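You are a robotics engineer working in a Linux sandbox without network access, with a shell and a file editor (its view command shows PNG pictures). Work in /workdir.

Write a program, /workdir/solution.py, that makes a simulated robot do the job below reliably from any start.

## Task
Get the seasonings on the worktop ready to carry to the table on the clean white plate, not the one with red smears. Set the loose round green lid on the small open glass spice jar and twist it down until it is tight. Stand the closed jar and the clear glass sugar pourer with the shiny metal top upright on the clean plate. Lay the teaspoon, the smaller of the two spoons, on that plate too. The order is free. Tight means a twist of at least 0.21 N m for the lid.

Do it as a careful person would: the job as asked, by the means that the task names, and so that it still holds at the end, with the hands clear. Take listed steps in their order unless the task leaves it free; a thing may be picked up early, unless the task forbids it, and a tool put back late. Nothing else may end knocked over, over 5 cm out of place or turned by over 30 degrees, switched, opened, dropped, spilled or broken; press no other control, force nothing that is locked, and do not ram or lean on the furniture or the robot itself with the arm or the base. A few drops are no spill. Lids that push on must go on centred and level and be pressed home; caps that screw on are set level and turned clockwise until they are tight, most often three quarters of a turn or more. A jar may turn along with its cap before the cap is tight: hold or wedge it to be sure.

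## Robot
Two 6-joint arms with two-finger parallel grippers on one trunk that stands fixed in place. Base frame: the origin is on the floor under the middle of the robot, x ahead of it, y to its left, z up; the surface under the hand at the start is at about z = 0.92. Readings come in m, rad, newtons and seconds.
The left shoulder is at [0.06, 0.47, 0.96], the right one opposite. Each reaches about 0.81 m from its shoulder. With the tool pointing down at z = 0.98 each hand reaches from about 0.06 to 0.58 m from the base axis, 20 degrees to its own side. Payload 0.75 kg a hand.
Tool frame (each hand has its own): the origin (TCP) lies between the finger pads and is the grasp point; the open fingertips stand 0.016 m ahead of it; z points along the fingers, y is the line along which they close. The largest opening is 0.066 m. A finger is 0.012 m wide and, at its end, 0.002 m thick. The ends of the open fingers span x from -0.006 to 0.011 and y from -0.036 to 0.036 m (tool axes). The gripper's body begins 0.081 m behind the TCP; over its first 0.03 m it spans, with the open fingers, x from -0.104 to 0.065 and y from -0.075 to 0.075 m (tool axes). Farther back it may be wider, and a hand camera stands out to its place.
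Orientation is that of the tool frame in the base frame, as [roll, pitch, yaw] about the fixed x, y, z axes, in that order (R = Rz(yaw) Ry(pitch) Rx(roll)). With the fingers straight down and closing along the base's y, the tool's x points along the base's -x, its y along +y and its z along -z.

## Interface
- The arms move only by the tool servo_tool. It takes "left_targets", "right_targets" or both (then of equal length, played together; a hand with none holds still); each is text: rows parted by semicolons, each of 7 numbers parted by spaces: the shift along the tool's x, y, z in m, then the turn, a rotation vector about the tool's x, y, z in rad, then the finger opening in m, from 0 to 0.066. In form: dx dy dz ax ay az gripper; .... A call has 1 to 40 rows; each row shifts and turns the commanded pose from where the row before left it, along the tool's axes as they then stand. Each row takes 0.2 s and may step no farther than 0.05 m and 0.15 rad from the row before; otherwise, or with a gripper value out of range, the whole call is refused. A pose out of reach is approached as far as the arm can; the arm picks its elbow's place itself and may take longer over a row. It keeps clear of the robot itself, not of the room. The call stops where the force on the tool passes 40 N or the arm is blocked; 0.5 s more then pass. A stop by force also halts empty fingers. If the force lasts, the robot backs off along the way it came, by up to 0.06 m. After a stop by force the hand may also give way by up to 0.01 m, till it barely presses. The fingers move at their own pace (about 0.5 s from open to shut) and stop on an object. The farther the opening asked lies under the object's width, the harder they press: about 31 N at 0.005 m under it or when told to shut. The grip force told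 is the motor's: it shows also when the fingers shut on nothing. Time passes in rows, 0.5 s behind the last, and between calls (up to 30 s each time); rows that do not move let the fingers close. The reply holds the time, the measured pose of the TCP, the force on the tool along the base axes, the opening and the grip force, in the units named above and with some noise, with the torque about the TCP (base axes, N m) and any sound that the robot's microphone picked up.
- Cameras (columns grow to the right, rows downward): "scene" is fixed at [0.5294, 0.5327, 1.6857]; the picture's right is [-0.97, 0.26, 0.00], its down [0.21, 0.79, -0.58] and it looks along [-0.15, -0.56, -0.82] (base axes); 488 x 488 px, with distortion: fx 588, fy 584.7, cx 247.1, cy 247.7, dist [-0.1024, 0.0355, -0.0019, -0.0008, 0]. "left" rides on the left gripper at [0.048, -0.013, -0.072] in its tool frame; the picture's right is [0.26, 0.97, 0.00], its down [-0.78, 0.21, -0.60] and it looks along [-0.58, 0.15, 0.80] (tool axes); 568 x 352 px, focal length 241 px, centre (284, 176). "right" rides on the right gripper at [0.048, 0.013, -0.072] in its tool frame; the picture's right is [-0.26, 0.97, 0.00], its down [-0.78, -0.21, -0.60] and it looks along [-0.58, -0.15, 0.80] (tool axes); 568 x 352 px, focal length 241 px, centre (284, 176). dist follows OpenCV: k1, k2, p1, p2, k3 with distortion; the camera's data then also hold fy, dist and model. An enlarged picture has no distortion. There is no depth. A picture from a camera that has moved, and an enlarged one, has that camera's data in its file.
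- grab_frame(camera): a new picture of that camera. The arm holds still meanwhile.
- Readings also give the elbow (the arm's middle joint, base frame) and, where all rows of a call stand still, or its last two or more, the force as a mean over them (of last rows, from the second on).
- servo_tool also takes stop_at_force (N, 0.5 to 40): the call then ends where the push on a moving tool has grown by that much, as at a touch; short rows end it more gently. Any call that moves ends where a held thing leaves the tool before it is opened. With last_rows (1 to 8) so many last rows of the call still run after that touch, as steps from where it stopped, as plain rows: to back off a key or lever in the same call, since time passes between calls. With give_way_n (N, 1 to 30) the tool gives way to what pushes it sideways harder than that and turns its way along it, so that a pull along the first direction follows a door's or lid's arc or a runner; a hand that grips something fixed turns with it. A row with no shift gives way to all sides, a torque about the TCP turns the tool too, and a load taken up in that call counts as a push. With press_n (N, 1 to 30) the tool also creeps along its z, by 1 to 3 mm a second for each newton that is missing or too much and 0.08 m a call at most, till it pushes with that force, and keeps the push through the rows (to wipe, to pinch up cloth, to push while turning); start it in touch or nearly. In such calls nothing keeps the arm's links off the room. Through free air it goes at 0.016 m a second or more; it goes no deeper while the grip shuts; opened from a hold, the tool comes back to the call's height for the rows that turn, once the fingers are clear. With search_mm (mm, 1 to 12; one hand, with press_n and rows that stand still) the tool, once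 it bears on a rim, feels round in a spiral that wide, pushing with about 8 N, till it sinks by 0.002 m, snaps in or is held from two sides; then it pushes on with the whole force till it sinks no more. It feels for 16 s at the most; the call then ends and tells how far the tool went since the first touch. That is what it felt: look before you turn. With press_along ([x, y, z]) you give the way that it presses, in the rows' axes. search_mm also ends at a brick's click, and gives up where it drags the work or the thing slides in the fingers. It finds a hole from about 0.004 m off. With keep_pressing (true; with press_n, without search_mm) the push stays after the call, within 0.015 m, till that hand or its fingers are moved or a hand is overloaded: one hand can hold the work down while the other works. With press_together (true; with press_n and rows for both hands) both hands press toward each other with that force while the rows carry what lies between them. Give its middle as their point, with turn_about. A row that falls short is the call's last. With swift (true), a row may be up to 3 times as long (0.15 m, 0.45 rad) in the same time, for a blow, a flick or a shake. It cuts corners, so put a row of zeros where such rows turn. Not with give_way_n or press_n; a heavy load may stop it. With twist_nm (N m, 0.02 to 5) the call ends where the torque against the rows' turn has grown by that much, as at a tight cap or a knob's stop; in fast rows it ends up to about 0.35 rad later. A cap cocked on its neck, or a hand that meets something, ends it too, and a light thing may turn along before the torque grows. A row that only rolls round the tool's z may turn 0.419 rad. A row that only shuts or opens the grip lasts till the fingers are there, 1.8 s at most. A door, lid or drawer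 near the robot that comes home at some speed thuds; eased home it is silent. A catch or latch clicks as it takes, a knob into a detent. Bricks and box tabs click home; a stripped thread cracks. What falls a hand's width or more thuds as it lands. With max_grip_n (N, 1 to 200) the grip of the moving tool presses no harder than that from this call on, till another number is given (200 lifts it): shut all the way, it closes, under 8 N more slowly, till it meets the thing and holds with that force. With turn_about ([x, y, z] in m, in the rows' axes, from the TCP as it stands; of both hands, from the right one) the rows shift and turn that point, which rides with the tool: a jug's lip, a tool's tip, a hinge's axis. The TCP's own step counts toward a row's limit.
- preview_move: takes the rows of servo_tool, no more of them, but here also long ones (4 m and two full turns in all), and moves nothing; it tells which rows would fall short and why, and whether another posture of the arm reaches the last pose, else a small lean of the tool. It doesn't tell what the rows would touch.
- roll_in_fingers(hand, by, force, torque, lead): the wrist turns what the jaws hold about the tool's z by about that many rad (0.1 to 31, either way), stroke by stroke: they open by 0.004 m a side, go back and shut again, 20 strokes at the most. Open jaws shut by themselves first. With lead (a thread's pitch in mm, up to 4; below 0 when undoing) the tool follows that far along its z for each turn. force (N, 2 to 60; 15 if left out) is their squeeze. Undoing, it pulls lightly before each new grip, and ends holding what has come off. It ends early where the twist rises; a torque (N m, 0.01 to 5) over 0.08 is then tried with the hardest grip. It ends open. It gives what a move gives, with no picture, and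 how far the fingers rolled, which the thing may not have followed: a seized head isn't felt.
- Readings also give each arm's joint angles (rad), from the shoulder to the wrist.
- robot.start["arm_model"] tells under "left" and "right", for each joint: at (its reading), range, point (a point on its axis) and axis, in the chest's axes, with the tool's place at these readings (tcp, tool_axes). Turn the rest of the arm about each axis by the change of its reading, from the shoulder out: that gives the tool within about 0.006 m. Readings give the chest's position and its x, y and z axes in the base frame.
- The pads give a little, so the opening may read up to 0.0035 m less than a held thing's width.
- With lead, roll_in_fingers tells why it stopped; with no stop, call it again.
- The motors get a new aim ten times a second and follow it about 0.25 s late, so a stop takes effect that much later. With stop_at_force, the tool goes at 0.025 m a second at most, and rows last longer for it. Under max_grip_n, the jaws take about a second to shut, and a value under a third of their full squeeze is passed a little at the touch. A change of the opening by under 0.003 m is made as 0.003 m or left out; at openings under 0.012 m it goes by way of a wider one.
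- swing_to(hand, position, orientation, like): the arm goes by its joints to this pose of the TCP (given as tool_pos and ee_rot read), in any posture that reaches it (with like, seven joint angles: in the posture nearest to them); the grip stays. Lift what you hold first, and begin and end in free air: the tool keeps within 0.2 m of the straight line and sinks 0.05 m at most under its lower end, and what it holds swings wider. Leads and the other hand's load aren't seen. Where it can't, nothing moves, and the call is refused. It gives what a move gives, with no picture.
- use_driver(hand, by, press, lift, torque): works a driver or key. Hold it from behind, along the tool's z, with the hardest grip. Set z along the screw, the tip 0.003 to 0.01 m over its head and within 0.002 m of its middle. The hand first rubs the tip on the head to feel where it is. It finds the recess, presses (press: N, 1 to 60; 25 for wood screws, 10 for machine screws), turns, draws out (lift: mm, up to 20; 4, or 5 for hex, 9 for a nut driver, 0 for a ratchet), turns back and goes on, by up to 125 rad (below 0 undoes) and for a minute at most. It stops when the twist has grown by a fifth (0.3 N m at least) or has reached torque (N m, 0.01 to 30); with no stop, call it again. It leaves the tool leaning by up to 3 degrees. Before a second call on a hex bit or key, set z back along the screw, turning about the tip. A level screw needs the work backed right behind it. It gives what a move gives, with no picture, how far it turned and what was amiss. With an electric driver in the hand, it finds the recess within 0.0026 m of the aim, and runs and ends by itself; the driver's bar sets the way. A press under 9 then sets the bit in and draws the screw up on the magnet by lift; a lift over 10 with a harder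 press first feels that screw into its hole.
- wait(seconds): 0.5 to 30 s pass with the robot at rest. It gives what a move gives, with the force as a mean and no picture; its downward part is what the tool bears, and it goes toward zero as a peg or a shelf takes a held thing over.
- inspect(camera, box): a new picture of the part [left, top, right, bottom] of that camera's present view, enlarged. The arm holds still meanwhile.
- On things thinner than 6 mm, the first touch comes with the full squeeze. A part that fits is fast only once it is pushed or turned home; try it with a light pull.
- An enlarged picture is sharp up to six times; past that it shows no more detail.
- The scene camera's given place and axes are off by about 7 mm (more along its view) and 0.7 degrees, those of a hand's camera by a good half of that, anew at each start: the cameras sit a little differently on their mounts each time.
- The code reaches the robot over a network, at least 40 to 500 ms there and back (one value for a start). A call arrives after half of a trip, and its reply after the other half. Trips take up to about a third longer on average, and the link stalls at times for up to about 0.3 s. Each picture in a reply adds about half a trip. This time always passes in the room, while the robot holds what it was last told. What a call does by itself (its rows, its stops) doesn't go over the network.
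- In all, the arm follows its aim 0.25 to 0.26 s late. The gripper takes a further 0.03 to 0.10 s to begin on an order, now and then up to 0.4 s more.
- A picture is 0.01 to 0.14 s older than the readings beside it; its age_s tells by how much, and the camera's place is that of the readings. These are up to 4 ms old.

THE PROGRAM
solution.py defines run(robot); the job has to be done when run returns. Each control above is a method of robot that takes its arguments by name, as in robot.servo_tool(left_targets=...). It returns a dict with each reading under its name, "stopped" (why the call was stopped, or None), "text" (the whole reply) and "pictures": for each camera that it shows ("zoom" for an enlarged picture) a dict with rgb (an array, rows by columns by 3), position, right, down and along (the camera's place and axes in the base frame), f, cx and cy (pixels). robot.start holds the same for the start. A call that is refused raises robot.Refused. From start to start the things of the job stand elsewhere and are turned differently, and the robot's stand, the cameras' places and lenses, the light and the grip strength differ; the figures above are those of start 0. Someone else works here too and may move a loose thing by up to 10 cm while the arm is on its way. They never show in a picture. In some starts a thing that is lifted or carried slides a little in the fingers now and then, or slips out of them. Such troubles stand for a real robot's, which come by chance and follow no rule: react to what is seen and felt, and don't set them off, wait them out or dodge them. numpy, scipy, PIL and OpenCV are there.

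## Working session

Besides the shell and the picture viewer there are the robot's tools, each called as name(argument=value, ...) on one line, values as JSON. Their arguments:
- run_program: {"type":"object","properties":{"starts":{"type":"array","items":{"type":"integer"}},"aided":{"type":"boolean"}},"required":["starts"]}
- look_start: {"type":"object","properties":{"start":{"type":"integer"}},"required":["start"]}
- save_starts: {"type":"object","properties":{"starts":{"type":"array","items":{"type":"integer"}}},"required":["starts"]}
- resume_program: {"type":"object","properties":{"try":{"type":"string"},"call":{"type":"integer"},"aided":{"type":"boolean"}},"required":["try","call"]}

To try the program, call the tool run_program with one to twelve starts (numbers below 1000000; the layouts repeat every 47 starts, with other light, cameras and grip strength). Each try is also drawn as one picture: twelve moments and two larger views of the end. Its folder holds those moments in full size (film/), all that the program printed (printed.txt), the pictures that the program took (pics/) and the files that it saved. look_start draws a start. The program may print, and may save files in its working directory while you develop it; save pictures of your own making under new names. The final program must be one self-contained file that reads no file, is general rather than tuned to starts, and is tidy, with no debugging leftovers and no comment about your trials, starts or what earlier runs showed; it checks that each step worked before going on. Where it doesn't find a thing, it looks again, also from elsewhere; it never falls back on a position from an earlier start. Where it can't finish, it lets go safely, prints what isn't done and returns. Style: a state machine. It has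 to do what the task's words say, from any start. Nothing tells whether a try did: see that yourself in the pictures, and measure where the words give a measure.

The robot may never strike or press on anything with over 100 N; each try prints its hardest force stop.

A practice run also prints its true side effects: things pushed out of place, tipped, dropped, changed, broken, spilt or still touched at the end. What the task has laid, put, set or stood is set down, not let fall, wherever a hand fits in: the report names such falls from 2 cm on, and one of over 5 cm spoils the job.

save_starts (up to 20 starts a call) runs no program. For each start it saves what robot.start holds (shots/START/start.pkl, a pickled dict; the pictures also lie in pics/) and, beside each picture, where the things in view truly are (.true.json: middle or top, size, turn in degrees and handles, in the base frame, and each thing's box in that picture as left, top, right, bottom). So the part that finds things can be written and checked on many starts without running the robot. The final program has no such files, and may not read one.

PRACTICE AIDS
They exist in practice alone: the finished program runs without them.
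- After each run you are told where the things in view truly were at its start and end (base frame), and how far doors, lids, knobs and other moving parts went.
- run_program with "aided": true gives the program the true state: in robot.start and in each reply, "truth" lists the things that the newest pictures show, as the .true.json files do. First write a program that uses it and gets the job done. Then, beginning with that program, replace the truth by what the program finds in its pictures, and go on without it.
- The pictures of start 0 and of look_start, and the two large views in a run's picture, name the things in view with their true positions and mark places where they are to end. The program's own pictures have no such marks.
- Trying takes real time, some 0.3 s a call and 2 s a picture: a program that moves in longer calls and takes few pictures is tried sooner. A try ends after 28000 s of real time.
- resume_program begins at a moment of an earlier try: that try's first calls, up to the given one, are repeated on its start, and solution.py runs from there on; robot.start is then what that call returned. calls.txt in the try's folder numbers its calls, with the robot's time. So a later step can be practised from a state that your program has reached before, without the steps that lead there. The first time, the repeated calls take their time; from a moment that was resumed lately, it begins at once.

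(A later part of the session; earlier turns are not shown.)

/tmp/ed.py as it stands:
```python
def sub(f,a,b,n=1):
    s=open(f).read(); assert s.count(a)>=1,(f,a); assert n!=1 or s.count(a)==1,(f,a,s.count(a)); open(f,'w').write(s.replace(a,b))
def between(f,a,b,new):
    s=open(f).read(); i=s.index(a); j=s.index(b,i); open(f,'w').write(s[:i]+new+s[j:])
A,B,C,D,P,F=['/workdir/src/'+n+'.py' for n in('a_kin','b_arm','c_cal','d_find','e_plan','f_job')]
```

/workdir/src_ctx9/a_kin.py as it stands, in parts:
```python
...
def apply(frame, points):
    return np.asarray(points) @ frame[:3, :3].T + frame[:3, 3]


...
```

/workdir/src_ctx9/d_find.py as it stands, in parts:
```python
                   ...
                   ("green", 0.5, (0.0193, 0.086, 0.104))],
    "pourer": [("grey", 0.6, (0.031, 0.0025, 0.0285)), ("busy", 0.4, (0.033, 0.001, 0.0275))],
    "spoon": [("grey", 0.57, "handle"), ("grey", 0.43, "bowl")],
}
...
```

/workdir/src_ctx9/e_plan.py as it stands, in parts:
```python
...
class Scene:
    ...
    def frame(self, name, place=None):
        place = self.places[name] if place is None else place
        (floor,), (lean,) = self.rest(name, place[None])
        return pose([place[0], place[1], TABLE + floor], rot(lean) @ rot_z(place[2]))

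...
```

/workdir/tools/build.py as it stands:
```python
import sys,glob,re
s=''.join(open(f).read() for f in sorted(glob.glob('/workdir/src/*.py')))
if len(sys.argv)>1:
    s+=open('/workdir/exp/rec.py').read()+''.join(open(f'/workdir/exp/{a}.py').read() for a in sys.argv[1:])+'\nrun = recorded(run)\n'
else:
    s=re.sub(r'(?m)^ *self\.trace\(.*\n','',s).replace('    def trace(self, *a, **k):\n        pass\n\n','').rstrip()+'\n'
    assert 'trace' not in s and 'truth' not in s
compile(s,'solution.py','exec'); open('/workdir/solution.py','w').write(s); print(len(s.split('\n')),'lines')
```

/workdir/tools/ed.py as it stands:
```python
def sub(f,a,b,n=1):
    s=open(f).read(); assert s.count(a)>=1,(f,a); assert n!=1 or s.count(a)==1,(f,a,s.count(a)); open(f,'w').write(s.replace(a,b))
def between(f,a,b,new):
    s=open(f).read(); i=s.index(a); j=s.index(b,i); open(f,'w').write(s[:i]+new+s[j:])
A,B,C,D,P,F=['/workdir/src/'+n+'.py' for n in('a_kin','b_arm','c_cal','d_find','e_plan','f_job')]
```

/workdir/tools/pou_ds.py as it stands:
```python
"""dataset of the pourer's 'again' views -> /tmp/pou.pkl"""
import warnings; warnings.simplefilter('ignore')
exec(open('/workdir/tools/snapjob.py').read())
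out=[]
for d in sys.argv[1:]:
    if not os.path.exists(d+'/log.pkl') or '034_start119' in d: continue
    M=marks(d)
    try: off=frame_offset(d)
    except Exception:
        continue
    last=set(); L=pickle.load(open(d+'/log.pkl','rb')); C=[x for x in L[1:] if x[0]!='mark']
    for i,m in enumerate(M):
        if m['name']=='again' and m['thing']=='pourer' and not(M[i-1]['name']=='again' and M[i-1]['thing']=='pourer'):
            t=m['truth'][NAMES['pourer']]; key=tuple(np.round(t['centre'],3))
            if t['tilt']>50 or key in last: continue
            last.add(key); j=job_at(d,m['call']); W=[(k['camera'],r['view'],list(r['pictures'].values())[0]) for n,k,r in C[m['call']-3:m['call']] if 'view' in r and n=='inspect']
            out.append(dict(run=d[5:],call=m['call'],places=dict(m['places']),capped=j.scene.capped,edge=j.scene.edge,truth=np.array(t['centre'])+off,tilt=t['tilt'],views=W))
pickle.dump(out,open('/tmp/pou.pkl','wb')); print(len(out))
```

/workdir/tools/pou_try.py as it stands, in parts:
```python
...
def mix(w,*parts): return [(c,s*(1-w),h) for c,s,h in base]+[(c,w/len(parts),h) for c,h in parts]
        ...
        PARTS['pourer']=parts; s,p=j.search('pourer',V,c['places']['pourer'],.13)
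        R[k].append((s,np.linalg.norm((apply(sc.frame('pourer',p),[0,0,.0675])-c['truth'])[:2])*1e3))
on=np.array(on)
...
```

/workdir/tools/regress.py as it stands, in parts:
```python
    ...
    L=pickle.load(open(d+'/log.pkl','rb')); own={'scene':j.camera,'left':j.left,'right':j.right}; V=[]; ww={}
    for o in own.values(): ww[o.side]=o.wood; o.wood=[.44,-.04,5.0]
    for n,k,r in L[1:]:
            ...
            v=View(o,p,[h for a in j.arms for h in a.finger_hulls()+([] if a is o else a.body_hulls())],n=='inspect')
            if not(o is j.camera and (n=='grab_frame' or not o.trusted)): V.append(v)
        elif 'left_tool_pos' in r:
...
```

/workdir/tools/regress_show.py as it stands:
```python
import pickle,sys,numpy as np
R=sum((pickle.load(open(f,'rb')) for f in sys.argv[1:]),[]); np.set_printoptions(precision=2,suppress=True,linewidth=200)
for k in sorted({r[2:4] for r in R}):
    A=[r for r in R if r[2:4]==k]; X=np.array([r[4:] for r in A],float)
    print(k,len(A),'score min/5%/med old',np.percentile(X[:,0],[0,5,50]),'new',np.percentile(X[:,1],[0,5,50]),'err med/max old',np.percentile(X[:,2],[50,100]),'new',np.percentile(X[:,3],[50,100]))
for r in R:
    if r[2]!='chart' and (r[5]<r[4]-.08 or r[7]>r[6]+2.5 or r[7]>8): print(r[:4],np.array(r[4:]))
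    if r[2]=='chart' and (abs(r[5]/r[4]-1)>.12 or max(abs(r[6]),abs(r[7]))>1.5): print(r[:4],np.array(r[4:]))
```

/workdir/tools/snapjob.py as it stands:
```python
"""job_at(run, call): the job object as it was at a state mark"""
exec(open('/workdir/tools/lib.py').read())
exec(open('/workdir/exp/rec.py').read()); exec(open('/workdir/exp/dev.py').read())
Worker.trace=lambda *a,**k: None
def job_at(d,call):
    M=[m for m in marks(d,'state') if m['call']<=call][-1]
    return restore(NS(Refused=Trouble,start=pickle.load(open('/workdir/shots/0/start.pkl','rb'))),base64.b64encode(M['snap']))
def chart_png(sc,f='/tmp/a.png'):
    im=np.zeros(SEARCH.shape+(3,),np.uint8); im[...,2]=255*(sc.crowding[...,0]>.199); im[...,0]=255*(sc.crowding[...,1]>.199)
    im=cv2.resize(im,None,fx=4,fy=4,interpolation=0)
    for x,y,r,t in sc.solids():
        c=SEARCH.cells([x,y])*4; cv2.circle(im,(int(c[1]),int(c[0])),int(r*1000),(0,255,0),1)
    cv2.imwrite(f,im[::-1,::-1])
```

```bash
cd /workdir && sed -i "s/if t\['tilt'\]>50 or key in last: continue/if t['tilt']>50 or (key in last and np.linalg.norm((m['places']['pourer']-m['places']['plate'])[:2])>.11): continue/" tools/pou_ds.py && python3 tools/pou_ds.py runs/02[2-9]* runs/03* && cat > /tmp/v1 <<'EOF'
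{'base':base,'busy spout':mix(.25,('busy',(.0135,.12,.135))),'busy spout.3':mix(.33,('busy',(.0135,.12,.135))),'busy spout2':mix(.25,('busy',(.0145,.115,.135)))}
EOF
cat > /tmp/v2 <<'EOF'
{'steel spout':mix(.25,('steel',(.0135,.12,.135))),'steel spout.3':mix(.33,('steel',(.0135,.12,.135))),'steel spout3':mix(.3,('steel',(.0135,.125,.135))),'steel both':mix(.35,('steel',(.0135,.12,.135)),('steel',(.032,.1,.104)))}
EOF
(python3 tools/pou_try.py /tmp/v1 > /tmp/o1 & python3 tools/pou_try.py /tmp/v2 > /tmp/o2; wait); cat /tmp/o1 /tmp/o2; sed -n 150,420p src/e_plan.py
```

```text
136
base           | n99 score [0.36 0.47 0.59] err [3.3 5.6 7.3 7.8] | n37 score [0.64 0.72 0.79] err [1.2 2.1 3.  3.9]
busy spout     | n99 score [0.38 0.45 0.56] err [2.7 5.1 6.  7.4] | n37 score [0.59 0.65 0.71] err [1.1 1.9 2.3 3.1]
busy spout.3   | n99 score [0.36 0.44 0.56] err [2.4 5.1 5.6 8.1] | n37 score [0.57 0.63 0.68] err [1.  2.  2.5 3.1]
busy spout2    | n99 score [0.38 0.44 0.55] err [2.7 4.7 5.5 7. ] | n37 score [0.6  0.65 0.69] err [1.1 1.7 2.1 2.7]
steel spout    | n99 score [0.41 0.46 0.57] err [2.6 5.1 6.1 6.8] | n37 score [0.56 0.64 0.69] err [1.  1.9 2.1 2.2]
steel spout.3  | n99 score [0.38 0.46 0.57] err [2.3 3.9 5.3 6.1] | n37 score [0.53 0.61 0.65] err [1.  1.9 2.1 2.2]
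steel spout3   | n99 score [0.4  0.47 0.57] err [2.4 4.1 5.3 6.8] | n37 score [0.54 0.62 0.67] err [1.  1.9 2.  2.3]
steel both     | n99 score [0.32 0.4  0.52] err [2.7 4.8 6.4 7.6] | n37 score [0.53 0.57 0.63] err [1.  1.9 2.1 2.1]
OPENINGS = {"spoon": 0.026, "lid": 0.054, "jar": OPEN, "pourer": 0.056}
LIFT = 0.016
TOO_COSTLY = 25.0
RELAY_REACH = {"spoon": 0.56, "jar": 0.66, "pourer": 0.66}


def risk(gap):
    return np.exp((0.01 - gap) / 0.005) if gap > 0.002 else np.inf


def strain(arm, tool):
    """A cost for poses near the end of an arm's reach or with its forearm rolled far."""
    q = arm.solve(tool, 0.02)
    return np.inf if q is None else 0.25 * q[3] ** 2 + 0.02 * q[5] ** 2 + np.exp((0.74 - q[2]) / 0.1)


def above(arm, tool):
    """A pose over this one, and nearer to the shoulder if need be, with all of the hand higher than the things."""
    lowest = apply(tool, np.r_[HAND_POINTS, finger_points(OPEN)])[:, 2].min()
    for back in np.arange(0, 0.25, 0.02):
        high = shifted(tool, max(TABLE + 0.17 - lowest, 0) * UP - back * heading(arm.azimuth(tool[:3, 3])))
        if arm.solve(high, 0.04) is not None:
            return high
    return None


def stand_off(tool):
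    """The pose from which the hand has its last look at a thing, and to which it first withdraws."""
    return shifted(tool, 0.015 * UP - 0.045 * tool[:3, 2])


def between(a, b, count):
    step = difference(b, a)
    return [pose(a[:3, 3] + s * step[:3], rot(s * step[3:]) @ a[:3, :3]) for s in np.linspace(0, 1, count)]


class Move:
    """A plan to carry a thing: the arm, its hold, the two places, and the tool's poses on the way."""

    def __init__(self, cost, name=None, arm=None, grasp=None, start=None, goal=None, way=None):
        self.cost, self.name, self.arm, self.grasp = cost, name, arm, grasp
        self.start, self.goal, self.way = start, goal, way


class Planner:
    """Picks grasps and ways that keep a hand, and what it carries, clear of all else."""

    def __init__(self, scene, name):
        self.scene, self.name = scene, name
        self.others, self.tall = scene.solids([name]), scene.solids((name,) + LOW_THINGS)
        self.low = scene.solids([name, "jar", "pourer"])
        self.loose = scene.solids([name, "plate"])
        self.fingers = finger_points(OPENINGS[name])

    def hand_gap(self, tools, on_plate=False):
        body = np.array([apply(tool, HAND_POINTS) for tool in tools])
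        fingers = np.array([apply(tool, self.fingers) for tool in tools])
        return min(self.scene.gap(body, self.others), body[..., 2].min() - TABLE + 0.005,
                   self.scene.gap(fingers, self.loose if on_plate else self.others))

    def reach_cost(self, arm, place, grasp, bound=np.inf):
        """The cost of bringing the open hand down to a thing at a place, or up from it."""
        frame = self.scene.frame(self.name, place)
        tool = frame @ grasp
        cost = max(strain(arm, tool), strain(arm, shifted(tool, LIFT * UP)))
        if cost < bound:
            near = stand_off(tool)
            high = above(arm, near)
            if high is None or arm.solve(near) is None:
                return np.inf
            tools = between(tool, near, 4)[:-1] + between(near, high, 5)
            cost += risk(self.hand_gap(tools, frame[2, 3] > TABLE))
        return cost

    def turned(self, arm, place, grasp):
        """A place with each turn that is worth trying: round things can be taken from any side."""
        if self.name == "spoon":
            return [place]
        wide = 2.0 if grasp[2, 2] < -0.99 else 1.0
        return [np.r_[place[:2], arm.azimuth(place) + turn] for turn in wide * np.linspace(-1, 1, 9)]

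    def best_reaches(self, arm, goals, grasp, count):
        """The cheapest few of (cost, place) for reaching the goals with a grasp."""
        best = []
        for place, extra in sorted(goals, key=lambda goal: goal[1]):
            bound = best[-1][0] if len(best) == count else TOO_COSTLY
            if extra > bound:
                break
            options = [(extra + self.reach_cost(arm, p, grasp, bound - extra), p) for p in self.turned(arm, place, grasp)]
            best = sorted(best + [min(options, key=lambda o: o[0])], key=lambda o: o[0])[:count]
        return [option for option in best if option[0] < TOO_COSTLY]

    def carry(self, arm, start, goal, grasp, bend):
        """A low way, bent sideways by `bend`, for carrying the thing: its cost and the tool's poses."""
        line = goal[:2] - start[:2]
        length = np.linalg.norm(line) + 1e-6
        lean = np.arctan2(-grasp[1, 0], -grasp[0, 0])
        turns = [wrap(p[2] + lean - arm.azimuth(p)) for p in (start, goal)]
        shares = np.linspace(0, 1, int(max(length / 0.015, abs(turns[1] - turns[0]) / 0.2)) + 2)
        route = (start[:2] + np.outer(shares, line)
                 + np.outer(bend * np.sin(np.pi * shares), [-line[1], line[0]]) / length)
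        frames = [pose([*xy, TABLE], rot_z(arm.azimuth(xy) + turn - lean))
                  for xy, turn in zip(route, np.interp(shares, [0, 1], turns))]
        skins = np.array([skin(self.name, frame) for frame in frames])
        over = np.hypot(skins[..., :1] - self.low[:, 0], skins[..., 1:2] - self.low[:, 1]).min(1) < self.low[:, 2] + 0.012
        ground = np.where(over, self.low[:, 3] - TABLE, 0).max(1)
        heights = LIFT + (ground - 0.6 * np.linalg.norm(route[:, None] - route, axis=2)).max(1)
        heights = np.maximum(heights, 0.03 * (self.name in LOW_THINGS))
        way = [shifted(frame, height * UP) @ grasp for frame, height in zip(frames, heights)]
        cost = max(strain(arm, tool) for tool in way) + length + 4 * abs(bend)
        cost += 30 * max(self.scene.edge + 0.03 - route[:, 0].min(), 0)
        if cost < np.inf:
            cost += risk(min(self.hand_gap(way), self.scene.gap(skins + heights[:, None, None] * UP, self.tall)))
        return cost, way

    def deliver(self, arm, start, grasp, ends, cost=0.0, bound=TOO_COSTLY):
        """The best move of a thing that is held at `start` to one of the ends (cost, place)."""
        best = Move(bound)
        for put_cost, goal in ends:
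            for bend in (0, 0.03, -0.03, 0.06, -0.06, 0.1, -0.1, 0.15, -0.15):
                if cost + put_cost + 4 * abs(bend) < best.cost:
                    carry_cost, way = self.carry(arm, start, goal, grasp, bend)
                    if cost + put_cost + carry_cost < best.cost:
                        best = Move(cost + put_cost + carry_cost, self.name, arm, grasp, start, goal, way)
        return best

    def picks(self, arms, holds):
        """All that can take the thing where it is, as (cost, arm, number of the hold, place), the cheapest first."""
        picks = [(extra + self.reach_cost(arm, place, grasp), arm, k, place)
                 for arm in arms for k, (grasp, extra) in enumerate(holds)
                 for place in self.turned(arm, self.scene.places[self.name], grasp)]
        return sorted((pick for pick in picks if pick[0] < TOO_COSTLY), key=lambda pick: pick[0])

    def move(self, arms, goals, bound=TOO_COSTLY):
        """The best move of the thing to one of the goals (place, cost); its arm is None if there is none."""
        best, ends, holds = Move(bound), {}, HOLDS[self.name]
        least = min([extra for _, extra in goals], default=np.inf)
        for cost, arm, k, place in self.picks(arms, holds)[:30]:
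            if cost + least < best.cost:
                if (arm, k) not in ends:
                    ends[arm, k] = self.best_reaches(arm, goals, holds[k][0], 3)
                move = self.deliver(arm, place, holds[k][0], ends[arm, k], cost, best.cost)
                best = move if move.arm else best
        return best


def plate_goals(scene, name):
    """Places on the plate for a thing, with costs, that leave room for those still to come."""
    centre = scene.places["plate"] * [1, 1, 0]
    if name == "spoon":
        # Its bowl points to the jar's side, as the jar is the slimmer neighbour.
        return [(centre + 0.047 * heading(np.pi + side) + (side + turn) * UP, abs(side - 0.2) + 0.6 * (turn < 0))
                for side in np.linspace(-0.8, 1.0, 10) for turn in (np.pi / 2, -np.pi / 2)]
    spots = {}
    for thing in ("jar", "pourer"):
        radius = BODIES[thing][0][0]
        places = np.array([centre + (reach - radius) * heading(a) for reach in (0.05, 0.055, 0.06, 0.065)
                           for a in np.linspace(0, 2 * np.pi, 24, endpoint=False)])
        solids = scene.solids(["plate", "jar", "pourer"] if name == "jar" else ["plate", "pourer"])
        gaps = (np.linalg.norm(places[:, None, :2] - solids[:, :2], axis=2) - solids[:, 2]).min(1) - radius
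        slope = np.maximum(scene.off_plate_centre(places) + radius + 0.007 - PLATE_PROFILE[0][0], 0) / radius
        spots[thing] = places, np.array([risk(gap + 0.002) for gap in gaps]) + 6 * slope ** 2
    places, costs = spots[name]
    if name == "jar":
        others, other_costs = spots["pourer"]
        gaps = np.linalg.norm(places[:, None] - others, axis=2) - BODIES["jar"][0][0] - BODIES["pourer"][0][0]
        other_costs = other_costs + 25 * np.linalg.norm(others[:, :2] - scene.places["pourer"][:2], axis=1)
        costs = costs + (np.vectorize(risk, otypes=[float])(gaps) + other_costs - other_costs.min()).min(1)
    return [(place, cost) for place, cost in zip(places, costs) if cost < costs.min() + 2]


def free_spots(scene, name):
    """Places on the bare worktop for a thing, with a cost for near neighbours and for the worktop's edge."""
    spots, solids = [], scene.solids([name])
    turns = np.arange(12) * np.pi / 6 if name == "spoon" else [0.0]
    for x, y, turn in itertools.product(scene.edge + np.arange(0.05, 0.28, 0.025), np.arange(-0.35, 0.16, 0.025), turns):
        parts = cylinders(name, pose([x, y, TABLE], rot_z(turn)))
        gap = scene.gap(np.insert(parts[:, :2], 2, TABLE, 1), solids) - parts[:, 2].max()
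        if gap > 0.015 and parts[:, 0].min() > scene.edge + 0.005:
            spots.append((np.array([x, y, turn]), 0.02 / gap + 0.04 / (x - scene.edge)))
    return spots


def steady_cost(scene, left, place):
    """The cost of the left hand's level hold on the jar at a place, and the tool's pose for it."""
    tool = scene.frame("jar", np.r_[place[:2], left.azimuth(place)]) @ STEADY_HOLD
    if strain(left, tool) == np.inf:
        return np.inf, tool
    near = stand_off(tool)
    tools = between(tool, near, 3) + between(near, shifted(near, 0.15 * UP), 6)
    points = np.array([apply(t, np.r_[HAND_POINTS, finger_points(OPEN)]) for t in tools])
    return strain(left, tool) + risk(scene.gap(points, scene.solids(["jar"]))), tool


def work_cost(scene, left, right, place):
    """How well a place suits the jar while the left hand steadies it and the right one screws the lid on."""
    top = pose([place[0], place[1], TABLE + LID_SEAT], rot_z(right.azimuth(place))) @ CAP_HOLD
    cost = strain(right, shifted(top, 0.03 * UP))
    if cost < np.inf:
        solids = scene.solids(["jar"])
        sweep = np.array([apply(top @ pose(axes=rot_z(a)), finger_points(OPEN)) for a in np.linspace(0, np.pi, 7)])
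        cost += risk(scene.gap(sweep, solids) - 0.005) + steady_cost(scene, left, place)[0]
        if "lid" in scene.places:
            to_lid = (scene.places["lid"] - place) * [1, 1, 0]
            cost += risk(np.linalg.norm(to_lid) - 0.07) + risk(0.03 + to_lid @ heading(left.azimuth(place)))
        cost += strain(left, scene.frame("jar", np.r_[place[:2], left.azimuth(place)]) @ HOLDS["jar"][3][0])
    return cost + 0.04 / max(place[0] - scene.edge, 0.001)


def work_spots(scene, left, right):
    return [(place, cost + work_cost(scene, left, right, place)) for place, cost in free_spots(scene, "jar")]


def relay_spots(scene, left, name):
    """Free places from which the left hand can take a thing more easily than from where it is."""
    def effort(place):
        askew = abs(np.sin(place[2] - left.azimuth(place))) if name == "spoon" else 0.0
        return np.exp((left.reach(place) - RELAY_REACH[name]) / 0.05) * (1 + askew) + askew

    limit = min(effort(scene.places[name]) - 1, 8)
    return [(place, cost + effort(place)) for place, cost in free_spots(scene, name) if effort(place) < limit]


def spots_apart(scene, left, right, name, neighbour, least):
    """Free places for a thing at least so far from its neighbour, with a cost if they hinder the closing of the jar."""
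    later, spots = copy.deepcopy(scene), []
    later.places = {other: place for other, place in scene.places.items() if other not in (name, neighbour)}
    bench = min(work_spots(later, left, right), key=lambda spot: spot[1])[0]
    for place, cost in free_spots(scene, name):
        distance = np.linalg.norm((place - scene.places[neighbour])[:2])
        if distance > least:
            later.places[name] = place
            hindrance = min(work_cost(later, left, right, place), 2) if name == "jar" else work_cost(later, left, right, bench)
            spots.append((place, cost + 0.2 / distance + (0 if scene.capped else min(hindrance, 10))))
    return spots


def lid_spots(scene, right):
    """Free places to the right of the jar where the right hand can take the lid from straight above."""
    return [(place, cost + 5 * abs(right.reach(place) - 0.42)) for place, cost in free_spots(scene, "lid")
            if right.reach(place) < 0.52 and place[1] < min(scene.places["jar"][1] - 0.1, -0.2)]
```

```bash
cd /workdir && python3 - <<'EOF'
s=open('tools/pou_try.py').read()
s=s.replace("R[k].append((s,np.linalg.norm((apply(sc.frame('pourer',p),[0,0,.0675])-c['truth'])[:2])*1e3))","R[k].append((s,max(np.linalg.norm((apply(sc.frame('pourer',p),[0,0,h])-c['truth'])[:2])*1e3 for h in((0,.13) if c['tilt']<1.5 else (.0675,)))))")
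open('tools/pou_try.py','w').write(s)
EOF
(python3 tools/pou_try.py /tmp/v1 > /tmp/o1 & python3 tools/pou_try.py /tmp/v2 > /tmp/o2; wait); cat /tmp/o1 /tmp/o2; cat tools/replay_review.py
```

```text
base           | n99 score [0.36 0.47 0.59] err [ 4.3  6.9  7.8 11.3] | n37 score [0.64 0.72 0.79] err [1.2 2.1 3.  3.9]
busy spout     | n99 score [0.38 0.45 0.56] err [3.7 6.2 7.4 7.7] | n37 score [0.59 0.65 0.71] err [1.1 1.9 2.3 3.1]
busy spout.3   | n99 score [0.36 0.44 0.56] err [3.3 5.9 7.4 9. ] | n37 score [0.57 0.63 0.68] err [1.  2.  2.5 3.1]
busy spout2    | n99 score [0.38 0.44 0.55] err [ 3.8  6.1  7.7 10. ] | n37 score [0.6  0.65 0.69] err [1.1 1.7 2.1 2.7]
steel spout    | n99 score [0.41 0.46 0.57] err [3.4 6.5 7.3 7.9] | n37 score [0.56 0.64 0.69] err [1.  1.9 2.1 2.2]
steel spout.3  | n99 score [0.38 0.46 0.57] err [3.3 5.9 6.8 7.8] | n37 score [0.53 0.61 0.65] err [1.  1.9 2.1 2.2]
steel spout3   | n99 score [0.4  0.47 0.57] err [3.5 6.2 7.  8.3] | n37 score [0.54 0.62 0.67] err [1.  1.9 2.  2.3]
steel both     | n99 score [0.32 0.4  0.52] err [3.7 6.1 7.1 7.9] | n37 score [0.53 0.57 0.63] err [1.  1.9 2.1 2.1]
"""re-runs every review of runs with the present code; prints alarms with the true shift"""
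exec(open('/workdir/tools/lib.py').read())
from multiprocessing import Pool
def one(d):
    off=frame_offset(d); M=marks(d); o=[]; held=None; done=set(); state=None; plan=None; n=0
    for m in M:
        if m['name']=='state': state=m['state']
        if m['name']=='plan' and m['arm']: plan=m
        if m['name']=='carried': held=plan
        if m['name'] in('placed','state'): held=None
        if m['name']!='review' or m['call'] in done: continue
        c=m['call']; done.add(c); W=list(run_views(d,c-2,c).values()); n+=1
        if len(W)==3 and W[0].side!='scene': W=W[1:]
        j=Worker.__new__(Worker); j.scene=Scene(); j.scene.places=dict(m['places']); j.scene.capped='lid' not in m['places']; j.doubts={}; j.false_alarms=collections.Counter()
        j.held=held and NS(name=held['thing'],arm=NS(tool=m['tools'][held['arm']=='right']),grasp=held['grasp'])
        j.watch=lambda *a: W[:-1]; j.look=lambda *a: W[-1]; S={}
        j.trace=lambda w,**k: S.setdefault(k['thing'],{}).update(k)
        j.review(None,None,'jar' if state=='take_lid' else None)
        for k,p in m['places'].items():
            t=m['truth'].get(NAMES[k])
            if not t: continue
            tp=np.array(t['centre'][:2])+off[:2]; e0=np.linalg.norm(p[:2]-tp)*1e3; e1=np.linalg.norm(j.scene.places[k][:2]-tp)*1e3
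            if k in j.doubts: o.append('%s%s@%d %.2f>%.2f seen%.1f e%.0f>%.0f'%('FALSE ' if e0<7 else '',k[:3]+'*'*bool(j.scene.floor(k,p)),c,S[k]['score'],S[k].get('new',0),S[k]['seen'],e0,e1))
            elif e0>15: o.append('missed %s@%d e%.0f'%(k[:3],c,e0))
    return d[5:]+' (%d) '%n+' | '.join(o[:7])
with Pool(2) as p:
    for r in p.imap(one,sys.argv[1:]): print(r,flush=True)
```

```bash
cd /workdir && sed -i "s/bool(j.scene.floor(k,p))/bool(j.scene.rest(k,p[None])[0][0])/" tools/replay_review.py && RUNS="runs/027* runs/032* runs/033* runs/035*" && (time python3 tools/replay_review.py $RUNS > /tmp/rv_old) 2>&1 | grep real; python3 - <<'EOF'
exec(open('/workdir/tools/ed.py').read())
sub(D,'''    "pourer": [("grey", 0.6, (0.031, 0.0025, 0.0285)), ("busy", 0.4, (0.033, 0.001, 0.0275))],
''','''    "pourer": [("grey", 0.45, (0.031, 0.0025, 0.0285)), ("busy", 0.3, (0.033, 0.001, 0.0275)),
               ("busy", 0.25, (0.0135, 0.12, 0.135))],
''')
EOF
timeout 280 python3 tools/replay_review.py $RUNS > /tmp/rv_new; cut -c1-200 /tmp/rv_old; echo; diff /tmp/rv_old /tmp/rv_new | grep '^>' | cut -c1-200
```

```text
real	0m53.429s
027_start12 (16) 
027_start35 (16) 
027_start36 (16) 
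027_start38 (16) 
027_start39 (16) 
027_start7 (20) spo@54 0.00>0.71 seen4.4 e73>1
032_start100 (19) 
032_start101 (16) 
032_start102 (17) FALSE spo*@243 0.09>0.00 seen0.6 e1>1
032_start103 (20) 
032_start104 (22) 
032_start105 (18) 
033_start108 (16) 
033_start109 (16) 
033_start110 (21) missed pou@299 e131 | missed pou@303 e131
033_start112 (20) spo@54 0.10>0.76 seen3.0 e61>4
033_start113 (20) 
033_start114 (16) 
035_start119 (19) 
035_start123 (16) 
035_start124 (21) 
035_start125 (16) 
035_start126 (16) 
035_start25 (19) 

> 032_start105 (18) FALSE pou@112 0.06>0.00 seen0.7 e1>1 | FALSE pou@115 0.05>0.00 seen0.7 e1>1
> 033_start110 (21) pou*@299 0.39>0.54 seen1.5 e131>12 | missed pou@303 e131
> 035_start126 (16) FALSE pou@63 0.05>0.00 seen0.7 e0>0
```

```bash
cd /workdir && sed -i "s/            if not(o is j.camera and (n=='grab_frame' or not o.trusted)): V.append(v)/            if n=='grab_frame': o.plain_view=v\n&/; s/ww\[o.side\]=o.wood; o.wood=\[.44,-.04,5.0\]/ww[o.side]=o.wood; o.wood=[.44,-.04,5.0]; o.plain_view=None/" tools/regress.py; (timeout 570 python3 tools/regress.py /tmp/r1.pkl runs/02[2-9]* & timeout 570 python3 tools/regress.py /tmp/r2.pkl runs/03[2-9]*; wait); python3 tools/regress_show.py /tmp/r1.pkl /tmp/r2.pkl | head -16
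```

```text
('again', 'closed jar') 40 score min/5%/med old [0.65 0.67 0.76] new [0.64 0.65 0.76] err med/max old [1.14 3.09] new [1.08 3.46]
('again', 'closed jar+') 42 score min/5%/med old [0.35 0.59 0.7 ] new [0.62 0.64 0.71] err med/max old [1.16 2.19] new [1.2  3.36]
('again', 'jar') 106 score min/5%/med old [0.43 0.56 0.62] new [0.41 0.57 0.62] err med/max old [0.68 2.27] new [0.69 1.87]
('again', 'lid') 40 score min/5%/med old [0.67 0.85 0.94] new [0.79 0.88 0.94] err med/max old [0.94 2.33] new [0.95 2.32]
('again', 'plate') 53 score min/5%/med old [0.21 0.41 0.71] new [0.16 0.52 0.72] err med/max old [ 0.76 12.09] new [ 0.76 12.09]
('again', 'pourer') 29 score min/5%/med old [0.6  0.63 0.79] new [0.59 0.63 0.7 ] err med/max old [1.16 2.38] new [0.95 2.38]
('again', 'pourer+') 41 score min/5%/med old [0.31 0.38 0.59] new [0.41 0.42 0.56] err med/max old [  2.94 108.88] new [2.48 6.67]
('again', 'spoon') 29 score min/5%/med old [0.44 0.54 0.85] new [0.52 0.63 0.86] err med/max old [1.16 3.82] new [1.15 4.06]
('again', 'spoon+') 56 score min/5%/med old [0.26 0.39 0.66] new [0.31 0.48 0.65] err med/max old [  1.51 123.  ] new [ 1.3  10.46]
('chart', 'cells') 51 score min/5%/med old [0.71 0.88 1.34] new [0.74 0.89 1.33] err med/max old [-0.02  0.93] new [-0.04  0.51]
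('found', 'jar') 51 score min/5%/med old [0.43 0.45 0.53] new [0.42 0.46 0.52] err med/max old [0.38 1.27] new [0.43 1.07]
('found', 'lid') 51 score min/5%/med old [0.33 0.82 0.93] new [0.84 0.88 0.93] err med/max old [0.43 1.04] new [0.47 1.27]
('found', 'plate') 51 score min/5%/med old [0.72 0.77 0.86] new [0.76 0.78 0.87] err med/max old [0.36 1.04] new [0.37 1.24]
('found', 'pourer') 51 score min/5%/med old [0.5  0.65 0.73] new [0.54 0.57 0.64] err med/max old [0.72 1.97] new [0.63 2.16]
('found', 'spoon') 51 score min/5%/med old [0.61 0.72 0.81] new [0.73 0.76 0.81] err med/max old [0.95 1.83] new [0.89 1.94]
('lid', 'lid') 248 score min/5%/med old [0.   0.45 0.68] new [0.   0.66 0.74] err med/max old [  0.91 216.12] new [  0.78 216.08]
```

```bash
cd /workdir && python3 - <<'EOF'
exec(open('/workdir/tools/ed.py').read())
sub(D,'''    "pourer": [("grey", 0.45, (0.031, 0.0025, 0.0285)), ("busy", 0.3, (0.033, 0.001, 0.0275)),
               ("busy", 0.25, (0.0135, 0.12, 0.135))],
''','''    "pourer": [("grey", 0.6, (0.031, 0.0025, 0.0285)), ("busy", 0.4, (0.033, 0.001, 0.0275))],
''')
EOF
python3 tools/build.py dev; df -h /workdir | tail -1; du -sh runs
```

```text
1765 lines
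/dev/vda        252G   13G   69G  16% /
11G	runs
```

run_program(starts=[127,128,129,130,131,132], aided=true)

```text
start 127: the program ran to its end; ended at 509 s after 313 calls; force stops 0; side effects: none; picture: runs/036_start127/film.png
truly, at the start (base frame, m): teaspoon middle [0.368, -0.042, 0.927], turned 31.0 degrees; side plate middle [0.361, 0.242, 0.93], turned 179.0 degrees; spice jar middle [0.5, -0.098, 0.97], turned 161.0 degrees; sugar pourer middle [0.593, -0.023, 0.987], turned -54.0 degrees; lid middle [0.43, -0.25, 0.929], turned -90.0 degrees; coffee tin lid middle [0.605, -0.145, 0.988], turned -90.0 degrees; dishwasher tablet middle [0.547, -0.242, 0.931], turned -86.0 degrees; ground coffee tin middle [0.605, -0.145, 0.955], turned -90.0 degrees; dishwasher tablet middle [0.546, -0.283, 0.931], turned -96.0 degrees; tumbler middle [0.555, 0.295, 0.966], turned -90.0 degrees; mug middle [0.598, 0.175, 0.967], turned 155.0 degrees; tablet dish middle [0.565, -0.28, 0.934], turned -90.0 degrees; dishwasher tablet middle [0.585, -0.26, 0.931], turned -82.0 degrees; dishwasher tablet middle [0.582, -0.312, 0.931], turned -102.0 degrees
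truly, at the end (base frame, m): teaspoon middle [0.316, 0.235, 0.937], turned 101.0 degrees; side plate middle [0.361, 0.242, 0.93], turned 179.0 degrees; spice jar middle [0.363, 0.278, 0.976], turned -166.0 degrees; sugar pourer middle [0.37, 0.214, 0.994], turned -25.0 degrees; lid middle [0.363, 0.278, 1.021], turned -21.0 degrees; spoon middle [0.35, 0.55, 0.929], turned -90.0 degrees
truly, parts that move: kitchen scale tare button slides from 0 (shut) to 2 (open) mm: -0 at the start, -0 to -0 on the way, -0 at the end; kettle lid turns from 0 (shut) to 82 (open) degrees: -0 at the start, -0 to -0 on the way, -0 at the end; kettle switch turns from 0 (shut) to 14 (open) degrees: 0 at the start, 0 to 0 on the way, 0 at the end; top drawer slides from 0 (shut) to 585 (open) mm: 0 at the start, 0 to 0 on the way, 0 at the end; left hot plate heat dial turns from 210 (shut) to 0 (open) degrees: 210 at the start, 210 to 210 on the way, 210 at the end; store cupboard drawer slides from 0 (shut) to 585 (open) mm: 0 at the start, 0 to 0 on the way, 0 at the end

start 128: the program ran to its end; ended at 499 s after 330 calls; force stops 0; side effects: none; picture: runs/036_start128/film.png
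truly, at the start (base frame, m): teaspoon middle [0.395, -0.142, 0.927], turned -81.0 degrees; side plate middle [0.397, 0.146, 0.93], turned -3.0 degrees; spice jar middle [0.508, -0.074, 0.97], turned 124.0 degrees; sugar pourer middle [0.633, 0.01, 0.987], turned -147.0 degrees; lid middle [0.48, -0.2, 0.929], turned -90.0 degrees; dishwasher tablet middle [0.597, -0.192, 0.931], turned -86.0 degrees; dishwasher tablet middle [0.596, -0.233, 0.931], turned -96.0 degrees; coffee tin lid middle [0.655, -0.095, 0.988], turned -90.0 degrees; tablet dish middle [0.615, -0.23, 0.934], turned -90.0 degrees; dishwasher tablet middle [0.635, -0.21, 0.931], turned -82.0 degrees; ground coffee tin middle [0.655, -0.095, 0.955], turned -90.0 degrees; dishwasher tablet middle [0.632, -0.262, 0.931], turned -102.0 degrees; mug middle [0.648, 0.225, 0.967], turned 155.0 degrees
truly, at the end (base frame, m): teaspoon middle [0.36, 0.133, 0.936], turned 100.0 degrees; side plate middle [0.397, 0.146, 0.93], turned -3.0 degrees; spice jar middle [0.409, 0.183, 0.976], turned 150.0 degrees; sugar pourer middle [0.415, 0.119, 0.994], turned -127.0 degrees; lid middle [0.409, 0.183, 1.021], turned -74.0 degrees
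truly, parts that move: kitchen scale tare button slides from 0 (shut) to 2 (open) mm: -0 at the start, -0 to -0 on the way, -0 at the end; kettle switch turns from 0 (shut) to 14 (open) degrees: 0 at the start, 0 to 0 on the way, 0 at the end; kettle lid turns from 0 (shut) to 82 (open) degrees: -0 at the start, -0 to -0 on the way, -0 at the end; top drawer slides from 0 (shut) to 585 (open) mm: 0 at the start, 0 to 0 on the way, 0 at the end; left hot plate heat dial turns from 210 (shut) to 0 (open) degrees: 210 at the start, 210 to 210 on the way, 210 at the end; store cupboard drawer slides from 0 (shut) to 585 (open) mm: 0 at the start, 0 to 0 on the way, 0 at the end; second drawer slides from 0 (shut) to 585 (open) mm: 0 at the start, 0 to 0 on the way, 0 at the end
In lay_spoon: the left arm was stopped: stopped in row 28 (left hand): the held thing left the tool; the commanded pose is now the measured one.

start 129: the program ran to its end; ended at 441 s after 270 calls; force stops 0; side effects: none; picture: runs/036_start129/film.png
truly, at the start (base frame, m): teaspoon middle [0.306, -0.053, 0.927], turned 97.0 degrees; side plate middle [0.375, 0.298, 0.93], turned 167.0 degrees; spice jar middle [0.487, -0.042, 0.97], turned -81.0 degrees; sugar pourer middle [0.432, 0.06, 0.987], turned -102.0 degrees; lid middle [0.43, -0.15, 0.929], turned -90.0 degrees; dishwasher tablet middle [0.547, -0.142, 0.931], turned -86.0 degrees; dishwasher tablet middle [0.546, -0.183, 0.931], turned -96.0 degrees; coffee tin lid middle [0.605, -0.045, 0.988], turned -90.0 degrees; tablet dish middle [0.565, -0.18, 0.934], turned -90.0 degrees; tumbler middle [0.555, 0.395, 0.966], turned -90.0 degrees; mug middle [0.598, 0.275, 0.967], turned 155.0 degrees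; dishwasher tablet middle [0.585, -0.16, 0.931], turned -82.0 degrees; ground coffee tin middle [0.605, -0.045, 0.955], turned -90.0 degrees; dishwasher tablet middle [0.582, -0.212, 0.931], turned -102.0 degrees
truly, at the end (base frame, m): teaspoon middle [0.333, 0.291, 0.937], turned 101.0 degrees; side plate middle [0.375, 0.298, 0.93], turned 167.0 degrees; spice jar middle [0.375, 0.333, 0.976], turned 9.0 degrees; sugar pourer middle [0.391, 0.271, 0.994], turned -85.0 degrees; lid middle [0.375, 0.333, 1.021], turned 89.0 degrees
truly, parts that move: kitchen scale tare button slides from 0 (shut) to 2 (open) mm: -0 at the start, -0 to -0 on the way, -0 at the end; kettle switch turns from 0 (shut) to 14 (open) degrees: 0 at the start, 0 to 0 on the way, 0 at the end; kettle lid turns from 0 (shut) to 82 (open) degrees: -0 at the start, -0 to -0 on the way, -0 at the end; top drawer slides from 0 (shut) to 585 (open) mm: 0 at the start, 0 to 0 on the way, 0 at the end; left hot plate heat dial turns from 210 (shut) to 0 (open) degrees: 210 at the start, 210 to 210 on the way, 210 at the end; right hot plate heat dial turns from 210 (shut) to 0 (open) degrees: 210 at the start, 210 to 210 on the way, 210 at the end; store cupboard drawer slides from 0 (shut) to 585 (open) mm: 0 at the start, 0 to 0 on the way, 0 at the end

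start 130: the program ran to its end; ended at 545 s after 330 calls; force stops 0; side effects: none; picture: runs/036_start130/film.png
truly, at the start (base frame, m): teaspoon middle [0.289, -0.15, 0.927], turned -69.0 degrees; side plate middle [0.34, 0.223, 0.93], turned -11.0 degrees; spice jar middle [0.453, -0.12, 0.97], turned 164.0 degrees; sugar pourer middle [0.476, -0.022, 0.987], turned -46.0 degrees; lid middle [0.43, -0.25, 0.929], turned -90.0 degrees; coffee tin lid middle [0.605, -0.145, 0.988], turned -90.0 degrees; dishwasher tablet middle [0.547, -0.242, 0.931], turned -86.0 degrees; ground coffee tin middle [0.605, -0.145, 0.955], turned -90.0 degrees; mug middle [0.598, 0.175, 0.967], turned 155.0 degrees; dishwasher tablet middle [0.546, -0.283, 0.931], turned -96.0 degrees; tumbler middle [0.555, 0.295, 0.966], turned -90.0 degrees; tablet dish middle [0.565, -0.28, 0.934], turned -90.0 degrees; dishwasher tablet middle [0.585, -0.26, 0.931], turned -82.0 degrees; dishwasher tablet middle [0.582, -0.312, 0.931], turned -102.0 degrees
truly, at the end (base frame, m): teaspoon middle [0.299, 0.211, 0.937], turned 103.0 degrees; side plate middle [0.34, 0.223, 0.93], turned -11.0 degrees; spice jar middle [0.341, 0.262, 0.976], turned -166.0 degrees; sugar pourer middle [0.356, 0.2, 0.994], turned -39.0 degrees; lid middle [0.341, 0.262, 1.021], turned -16.0 degrees; spoon middle [0.35, 0.55, 0.929], turned -90.0 degrees
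truly, parts that move: kitchen scale tare button slides from 0 (shut) to 2 (open) mm: -0 at the start, -0 to -0 on the way, -0 at the end; kettle switch turns from 0 (shut) to 14 (open) degrees: 0 at the start, 0 to 0 on the way, 0 at the end; kettle lid turns from 0 (shut) to 82 (open) degrees: -0 at the start, -0 to -0 on the way, -0 at the end; top drawer slides from 0 (shut) to 585 (open) mm: 0 at the start, 0 to 0 on the way, 0 at the end; left hot plate heat dial turns from 210 (shut) to 0 (open) degrees: 210 at the start, 210 to 210 on the way, 210 at the end; store cupboard drawer slides from 0 (shut) to 585 (open) mm: 0 at the start, 0 to 0 on the way, 0 at the end; second drawer slides from 0 (shut) to 585 (open) mm: 0 at the start, 0 to 0 on the way, 0 at the end
In lay_spoon: the spoon isn't in the fingers as it should be.

start 131: the program ran to its end; ended at 533 s after 347 calls; force stops 0; side effects: none; picture: runs/036_start131/film.png
truly, at the start (base frame, m): teaspoon middle [0.452, -0.027, 0.927], turned -146.0 degrees; side plate middle [0.398, 0.292, 0.93], turned 70.0 degrees; spice jar middle [0.512, -0.117, 0.97], turned -10.0 degrees; sugar pourer middle [0.622, 0.085, 0.987], turned 153.0 degrees; lid middle [0.48, -0.2, 0.929], turned -90.0 degrees; tumbler middle [0.605, 0.345, 0.966], turned -90.0 degrees; dishwasher tablet middle [0.597, -0.192, 0.931], turned -86.0 degrees; coffee tin lid middle [0.655, -0.095, 0.988], turned -90.0 degrees; dishwasher tablet middle [0.596, -0.233, 0.931], turned -96.0 degrees; mug middle [0.648, 0.225, 0.967], turned 155.0 degrees; tablet dish middle [0.615, -0.23, 0.934], turned -90.0 degrees; ground coffee tin middle [0.655, -0.095, 0.955], turned -90.0 degrees; dishwasher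 tablet middle [0.635, -0.21, 0.931], turned -82.0 degrees; spoon middle [0.4, 0.6, 0.929], turned -90.0 degrees; dishwasher tablet middle [0.632, -0.262, 0.931], turned -102.0 degrees
truly, at the end (base frame, m): teaspoon middle [0.357, 0.286, 0.937], turned 101.0 degrees; side plate middle [0.398, 0.292, 0.93], turned 70.0 degrees; spice jar middle [0.411, 0.329, 0.976], turned 24.0 degrees; sugar pourer middle [0.405, 0.264, 0.994], turned 154.0 degrees; lid middle [0.411, 0.329, 1.021], turned -65.0 degrees
truly, parts that move: kitchen scale tare button slides from 0 (shut) to 2 (open) mm: -0 at the start, -0 to -0 on the way, -0 at the end; top drawer slides from 0 (shut) to 585 (open) mm: 0 at the start, 0 to 0 on the way, 0 at the end; kettle switch turns from 0 (shut) to 14 (open) degrees: 0 at the start, 0 to 0 on the way, 0 at the end; kettle lid turns from 0 (shut) to 82 (open) degrees: -0 at the start, -0 to -0 on the way, -0 at the end; left hot plate heat dial turns from 210 (shut) to 0 (open) degrees: 210 at the start, 210 to 210 on the way, 210 at the end
In stand_pourer: the left arm was stopped: stopped in row 9 (left hand): the held thing left the tool; the commanded pose is now the measured one.
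In stand_pourer: the left arm was stopped: stopped in row 15 (left hand): the held thing left the tool; the commanded pose is now the measured one.

start 132: the program ran to its end; ended at 525 s after 312 calls; force stops 0; side effects: none; picture: runs/036_start132/film.png
truly, at the start (base frame, m): teaspoon middle [0.304, 0.028, 0.927], turned -57.0 degrees; side plate middle [0.383, 0.23, 0.93], turned -76.0 degrees; spice jar middle [0.475, -0.131, 0.97], turned -58.0 degrees; sugar pourer middle [0.503, -0.014, 0.987], turned 85.0 degrees; lid middle [0.43, -0.2, 0.929], turned -90.0 degrees; tumbler middle [0.555, 0.345, 0.966], turned -90.0 degrees; mug middle [0.598, 0.225, 0.967], turned 155.0 degrees; dishwasher tablet middle [0.547, -0.192, 0.931], turned -86.0 degrees; coffee tin lid middle [0.605, -0.095, 0.988], turned -90.0 degrees; dishwasher tablet middle [0.546, -0.233, 0.931], turned -96.0 degrees; tablet dish middle [0.565, -0.23, 0.934], turned -90.0 degrees; ground coffee tin middle [0.605, -0.095, 0.955], turned -90.0 degrees; dishwasher tablet middle [0.585, -0.21, 0.931], turned -82.0 degrees; dishwasher tablet middle [0.582, -0.262, 0.931], turned -102.0 degrees; kitchen scale tare button middle [0.699, 0.13, 0.939], slid to -0.0 (shut 0.0, open 0.002); spoon middle [0.35, 0.6, 0.929], turned -90.0 degrees
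truly, at the end (base frame, m): teaspoon middle [0.338, 0.221, 0.938], turned 101.0 degrees; side plate middle [0.383, 0.23, 0.93], turned -76.0 degrees; spice jar middle [0.386, 0.265, 0.976], turned -17.0 degrees; sugar pourer middle [0.391, 0.201, 0.994], turned 94.0 degrees; lid middle [0.386, 0.265, 1.021], turned -15.0 degrees
truly, parts that move: kitchen scale tare button slides from 0 (shut) to 2 (open) mm: -0 at the start, -0 to -0 on the way, -0 at the end; top drawer slides from 0 (shut) to 585 (open) mm: 0 at the start, 0 to 0 on the way, 0 at the end; kettle lid turns from 0 (shut) to 82 (open) degrees: -0 at the start, -0 to -0 on the way, -0 at the end; kettle switch turns from 0 (shut) to 14 (open) degrees: 0 at the start, 0 to 0 on the way, 0 at the end; left hot plate heat dial turns from 210 (shut) to 0 (open) degrees: 210 at the start, 210 to 210 on the way, 210 at the end; right hot plate heat dial turns from 210 (shut) to 0 (open) degrees: 210 at the start, 210 to 210 on the way, 210 at the end; second drawer slides from 0 (shut) to 585 (open) mm: 0 at the start, 0 to 0 on the way, 0 at the end; store cupboard drawer slides from 0 (shut) to 585 (open) mm: 0 at the start, 0 to 0 on the way, 0 at the end
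In stand_jar: the jar has slid in the fingers.
```

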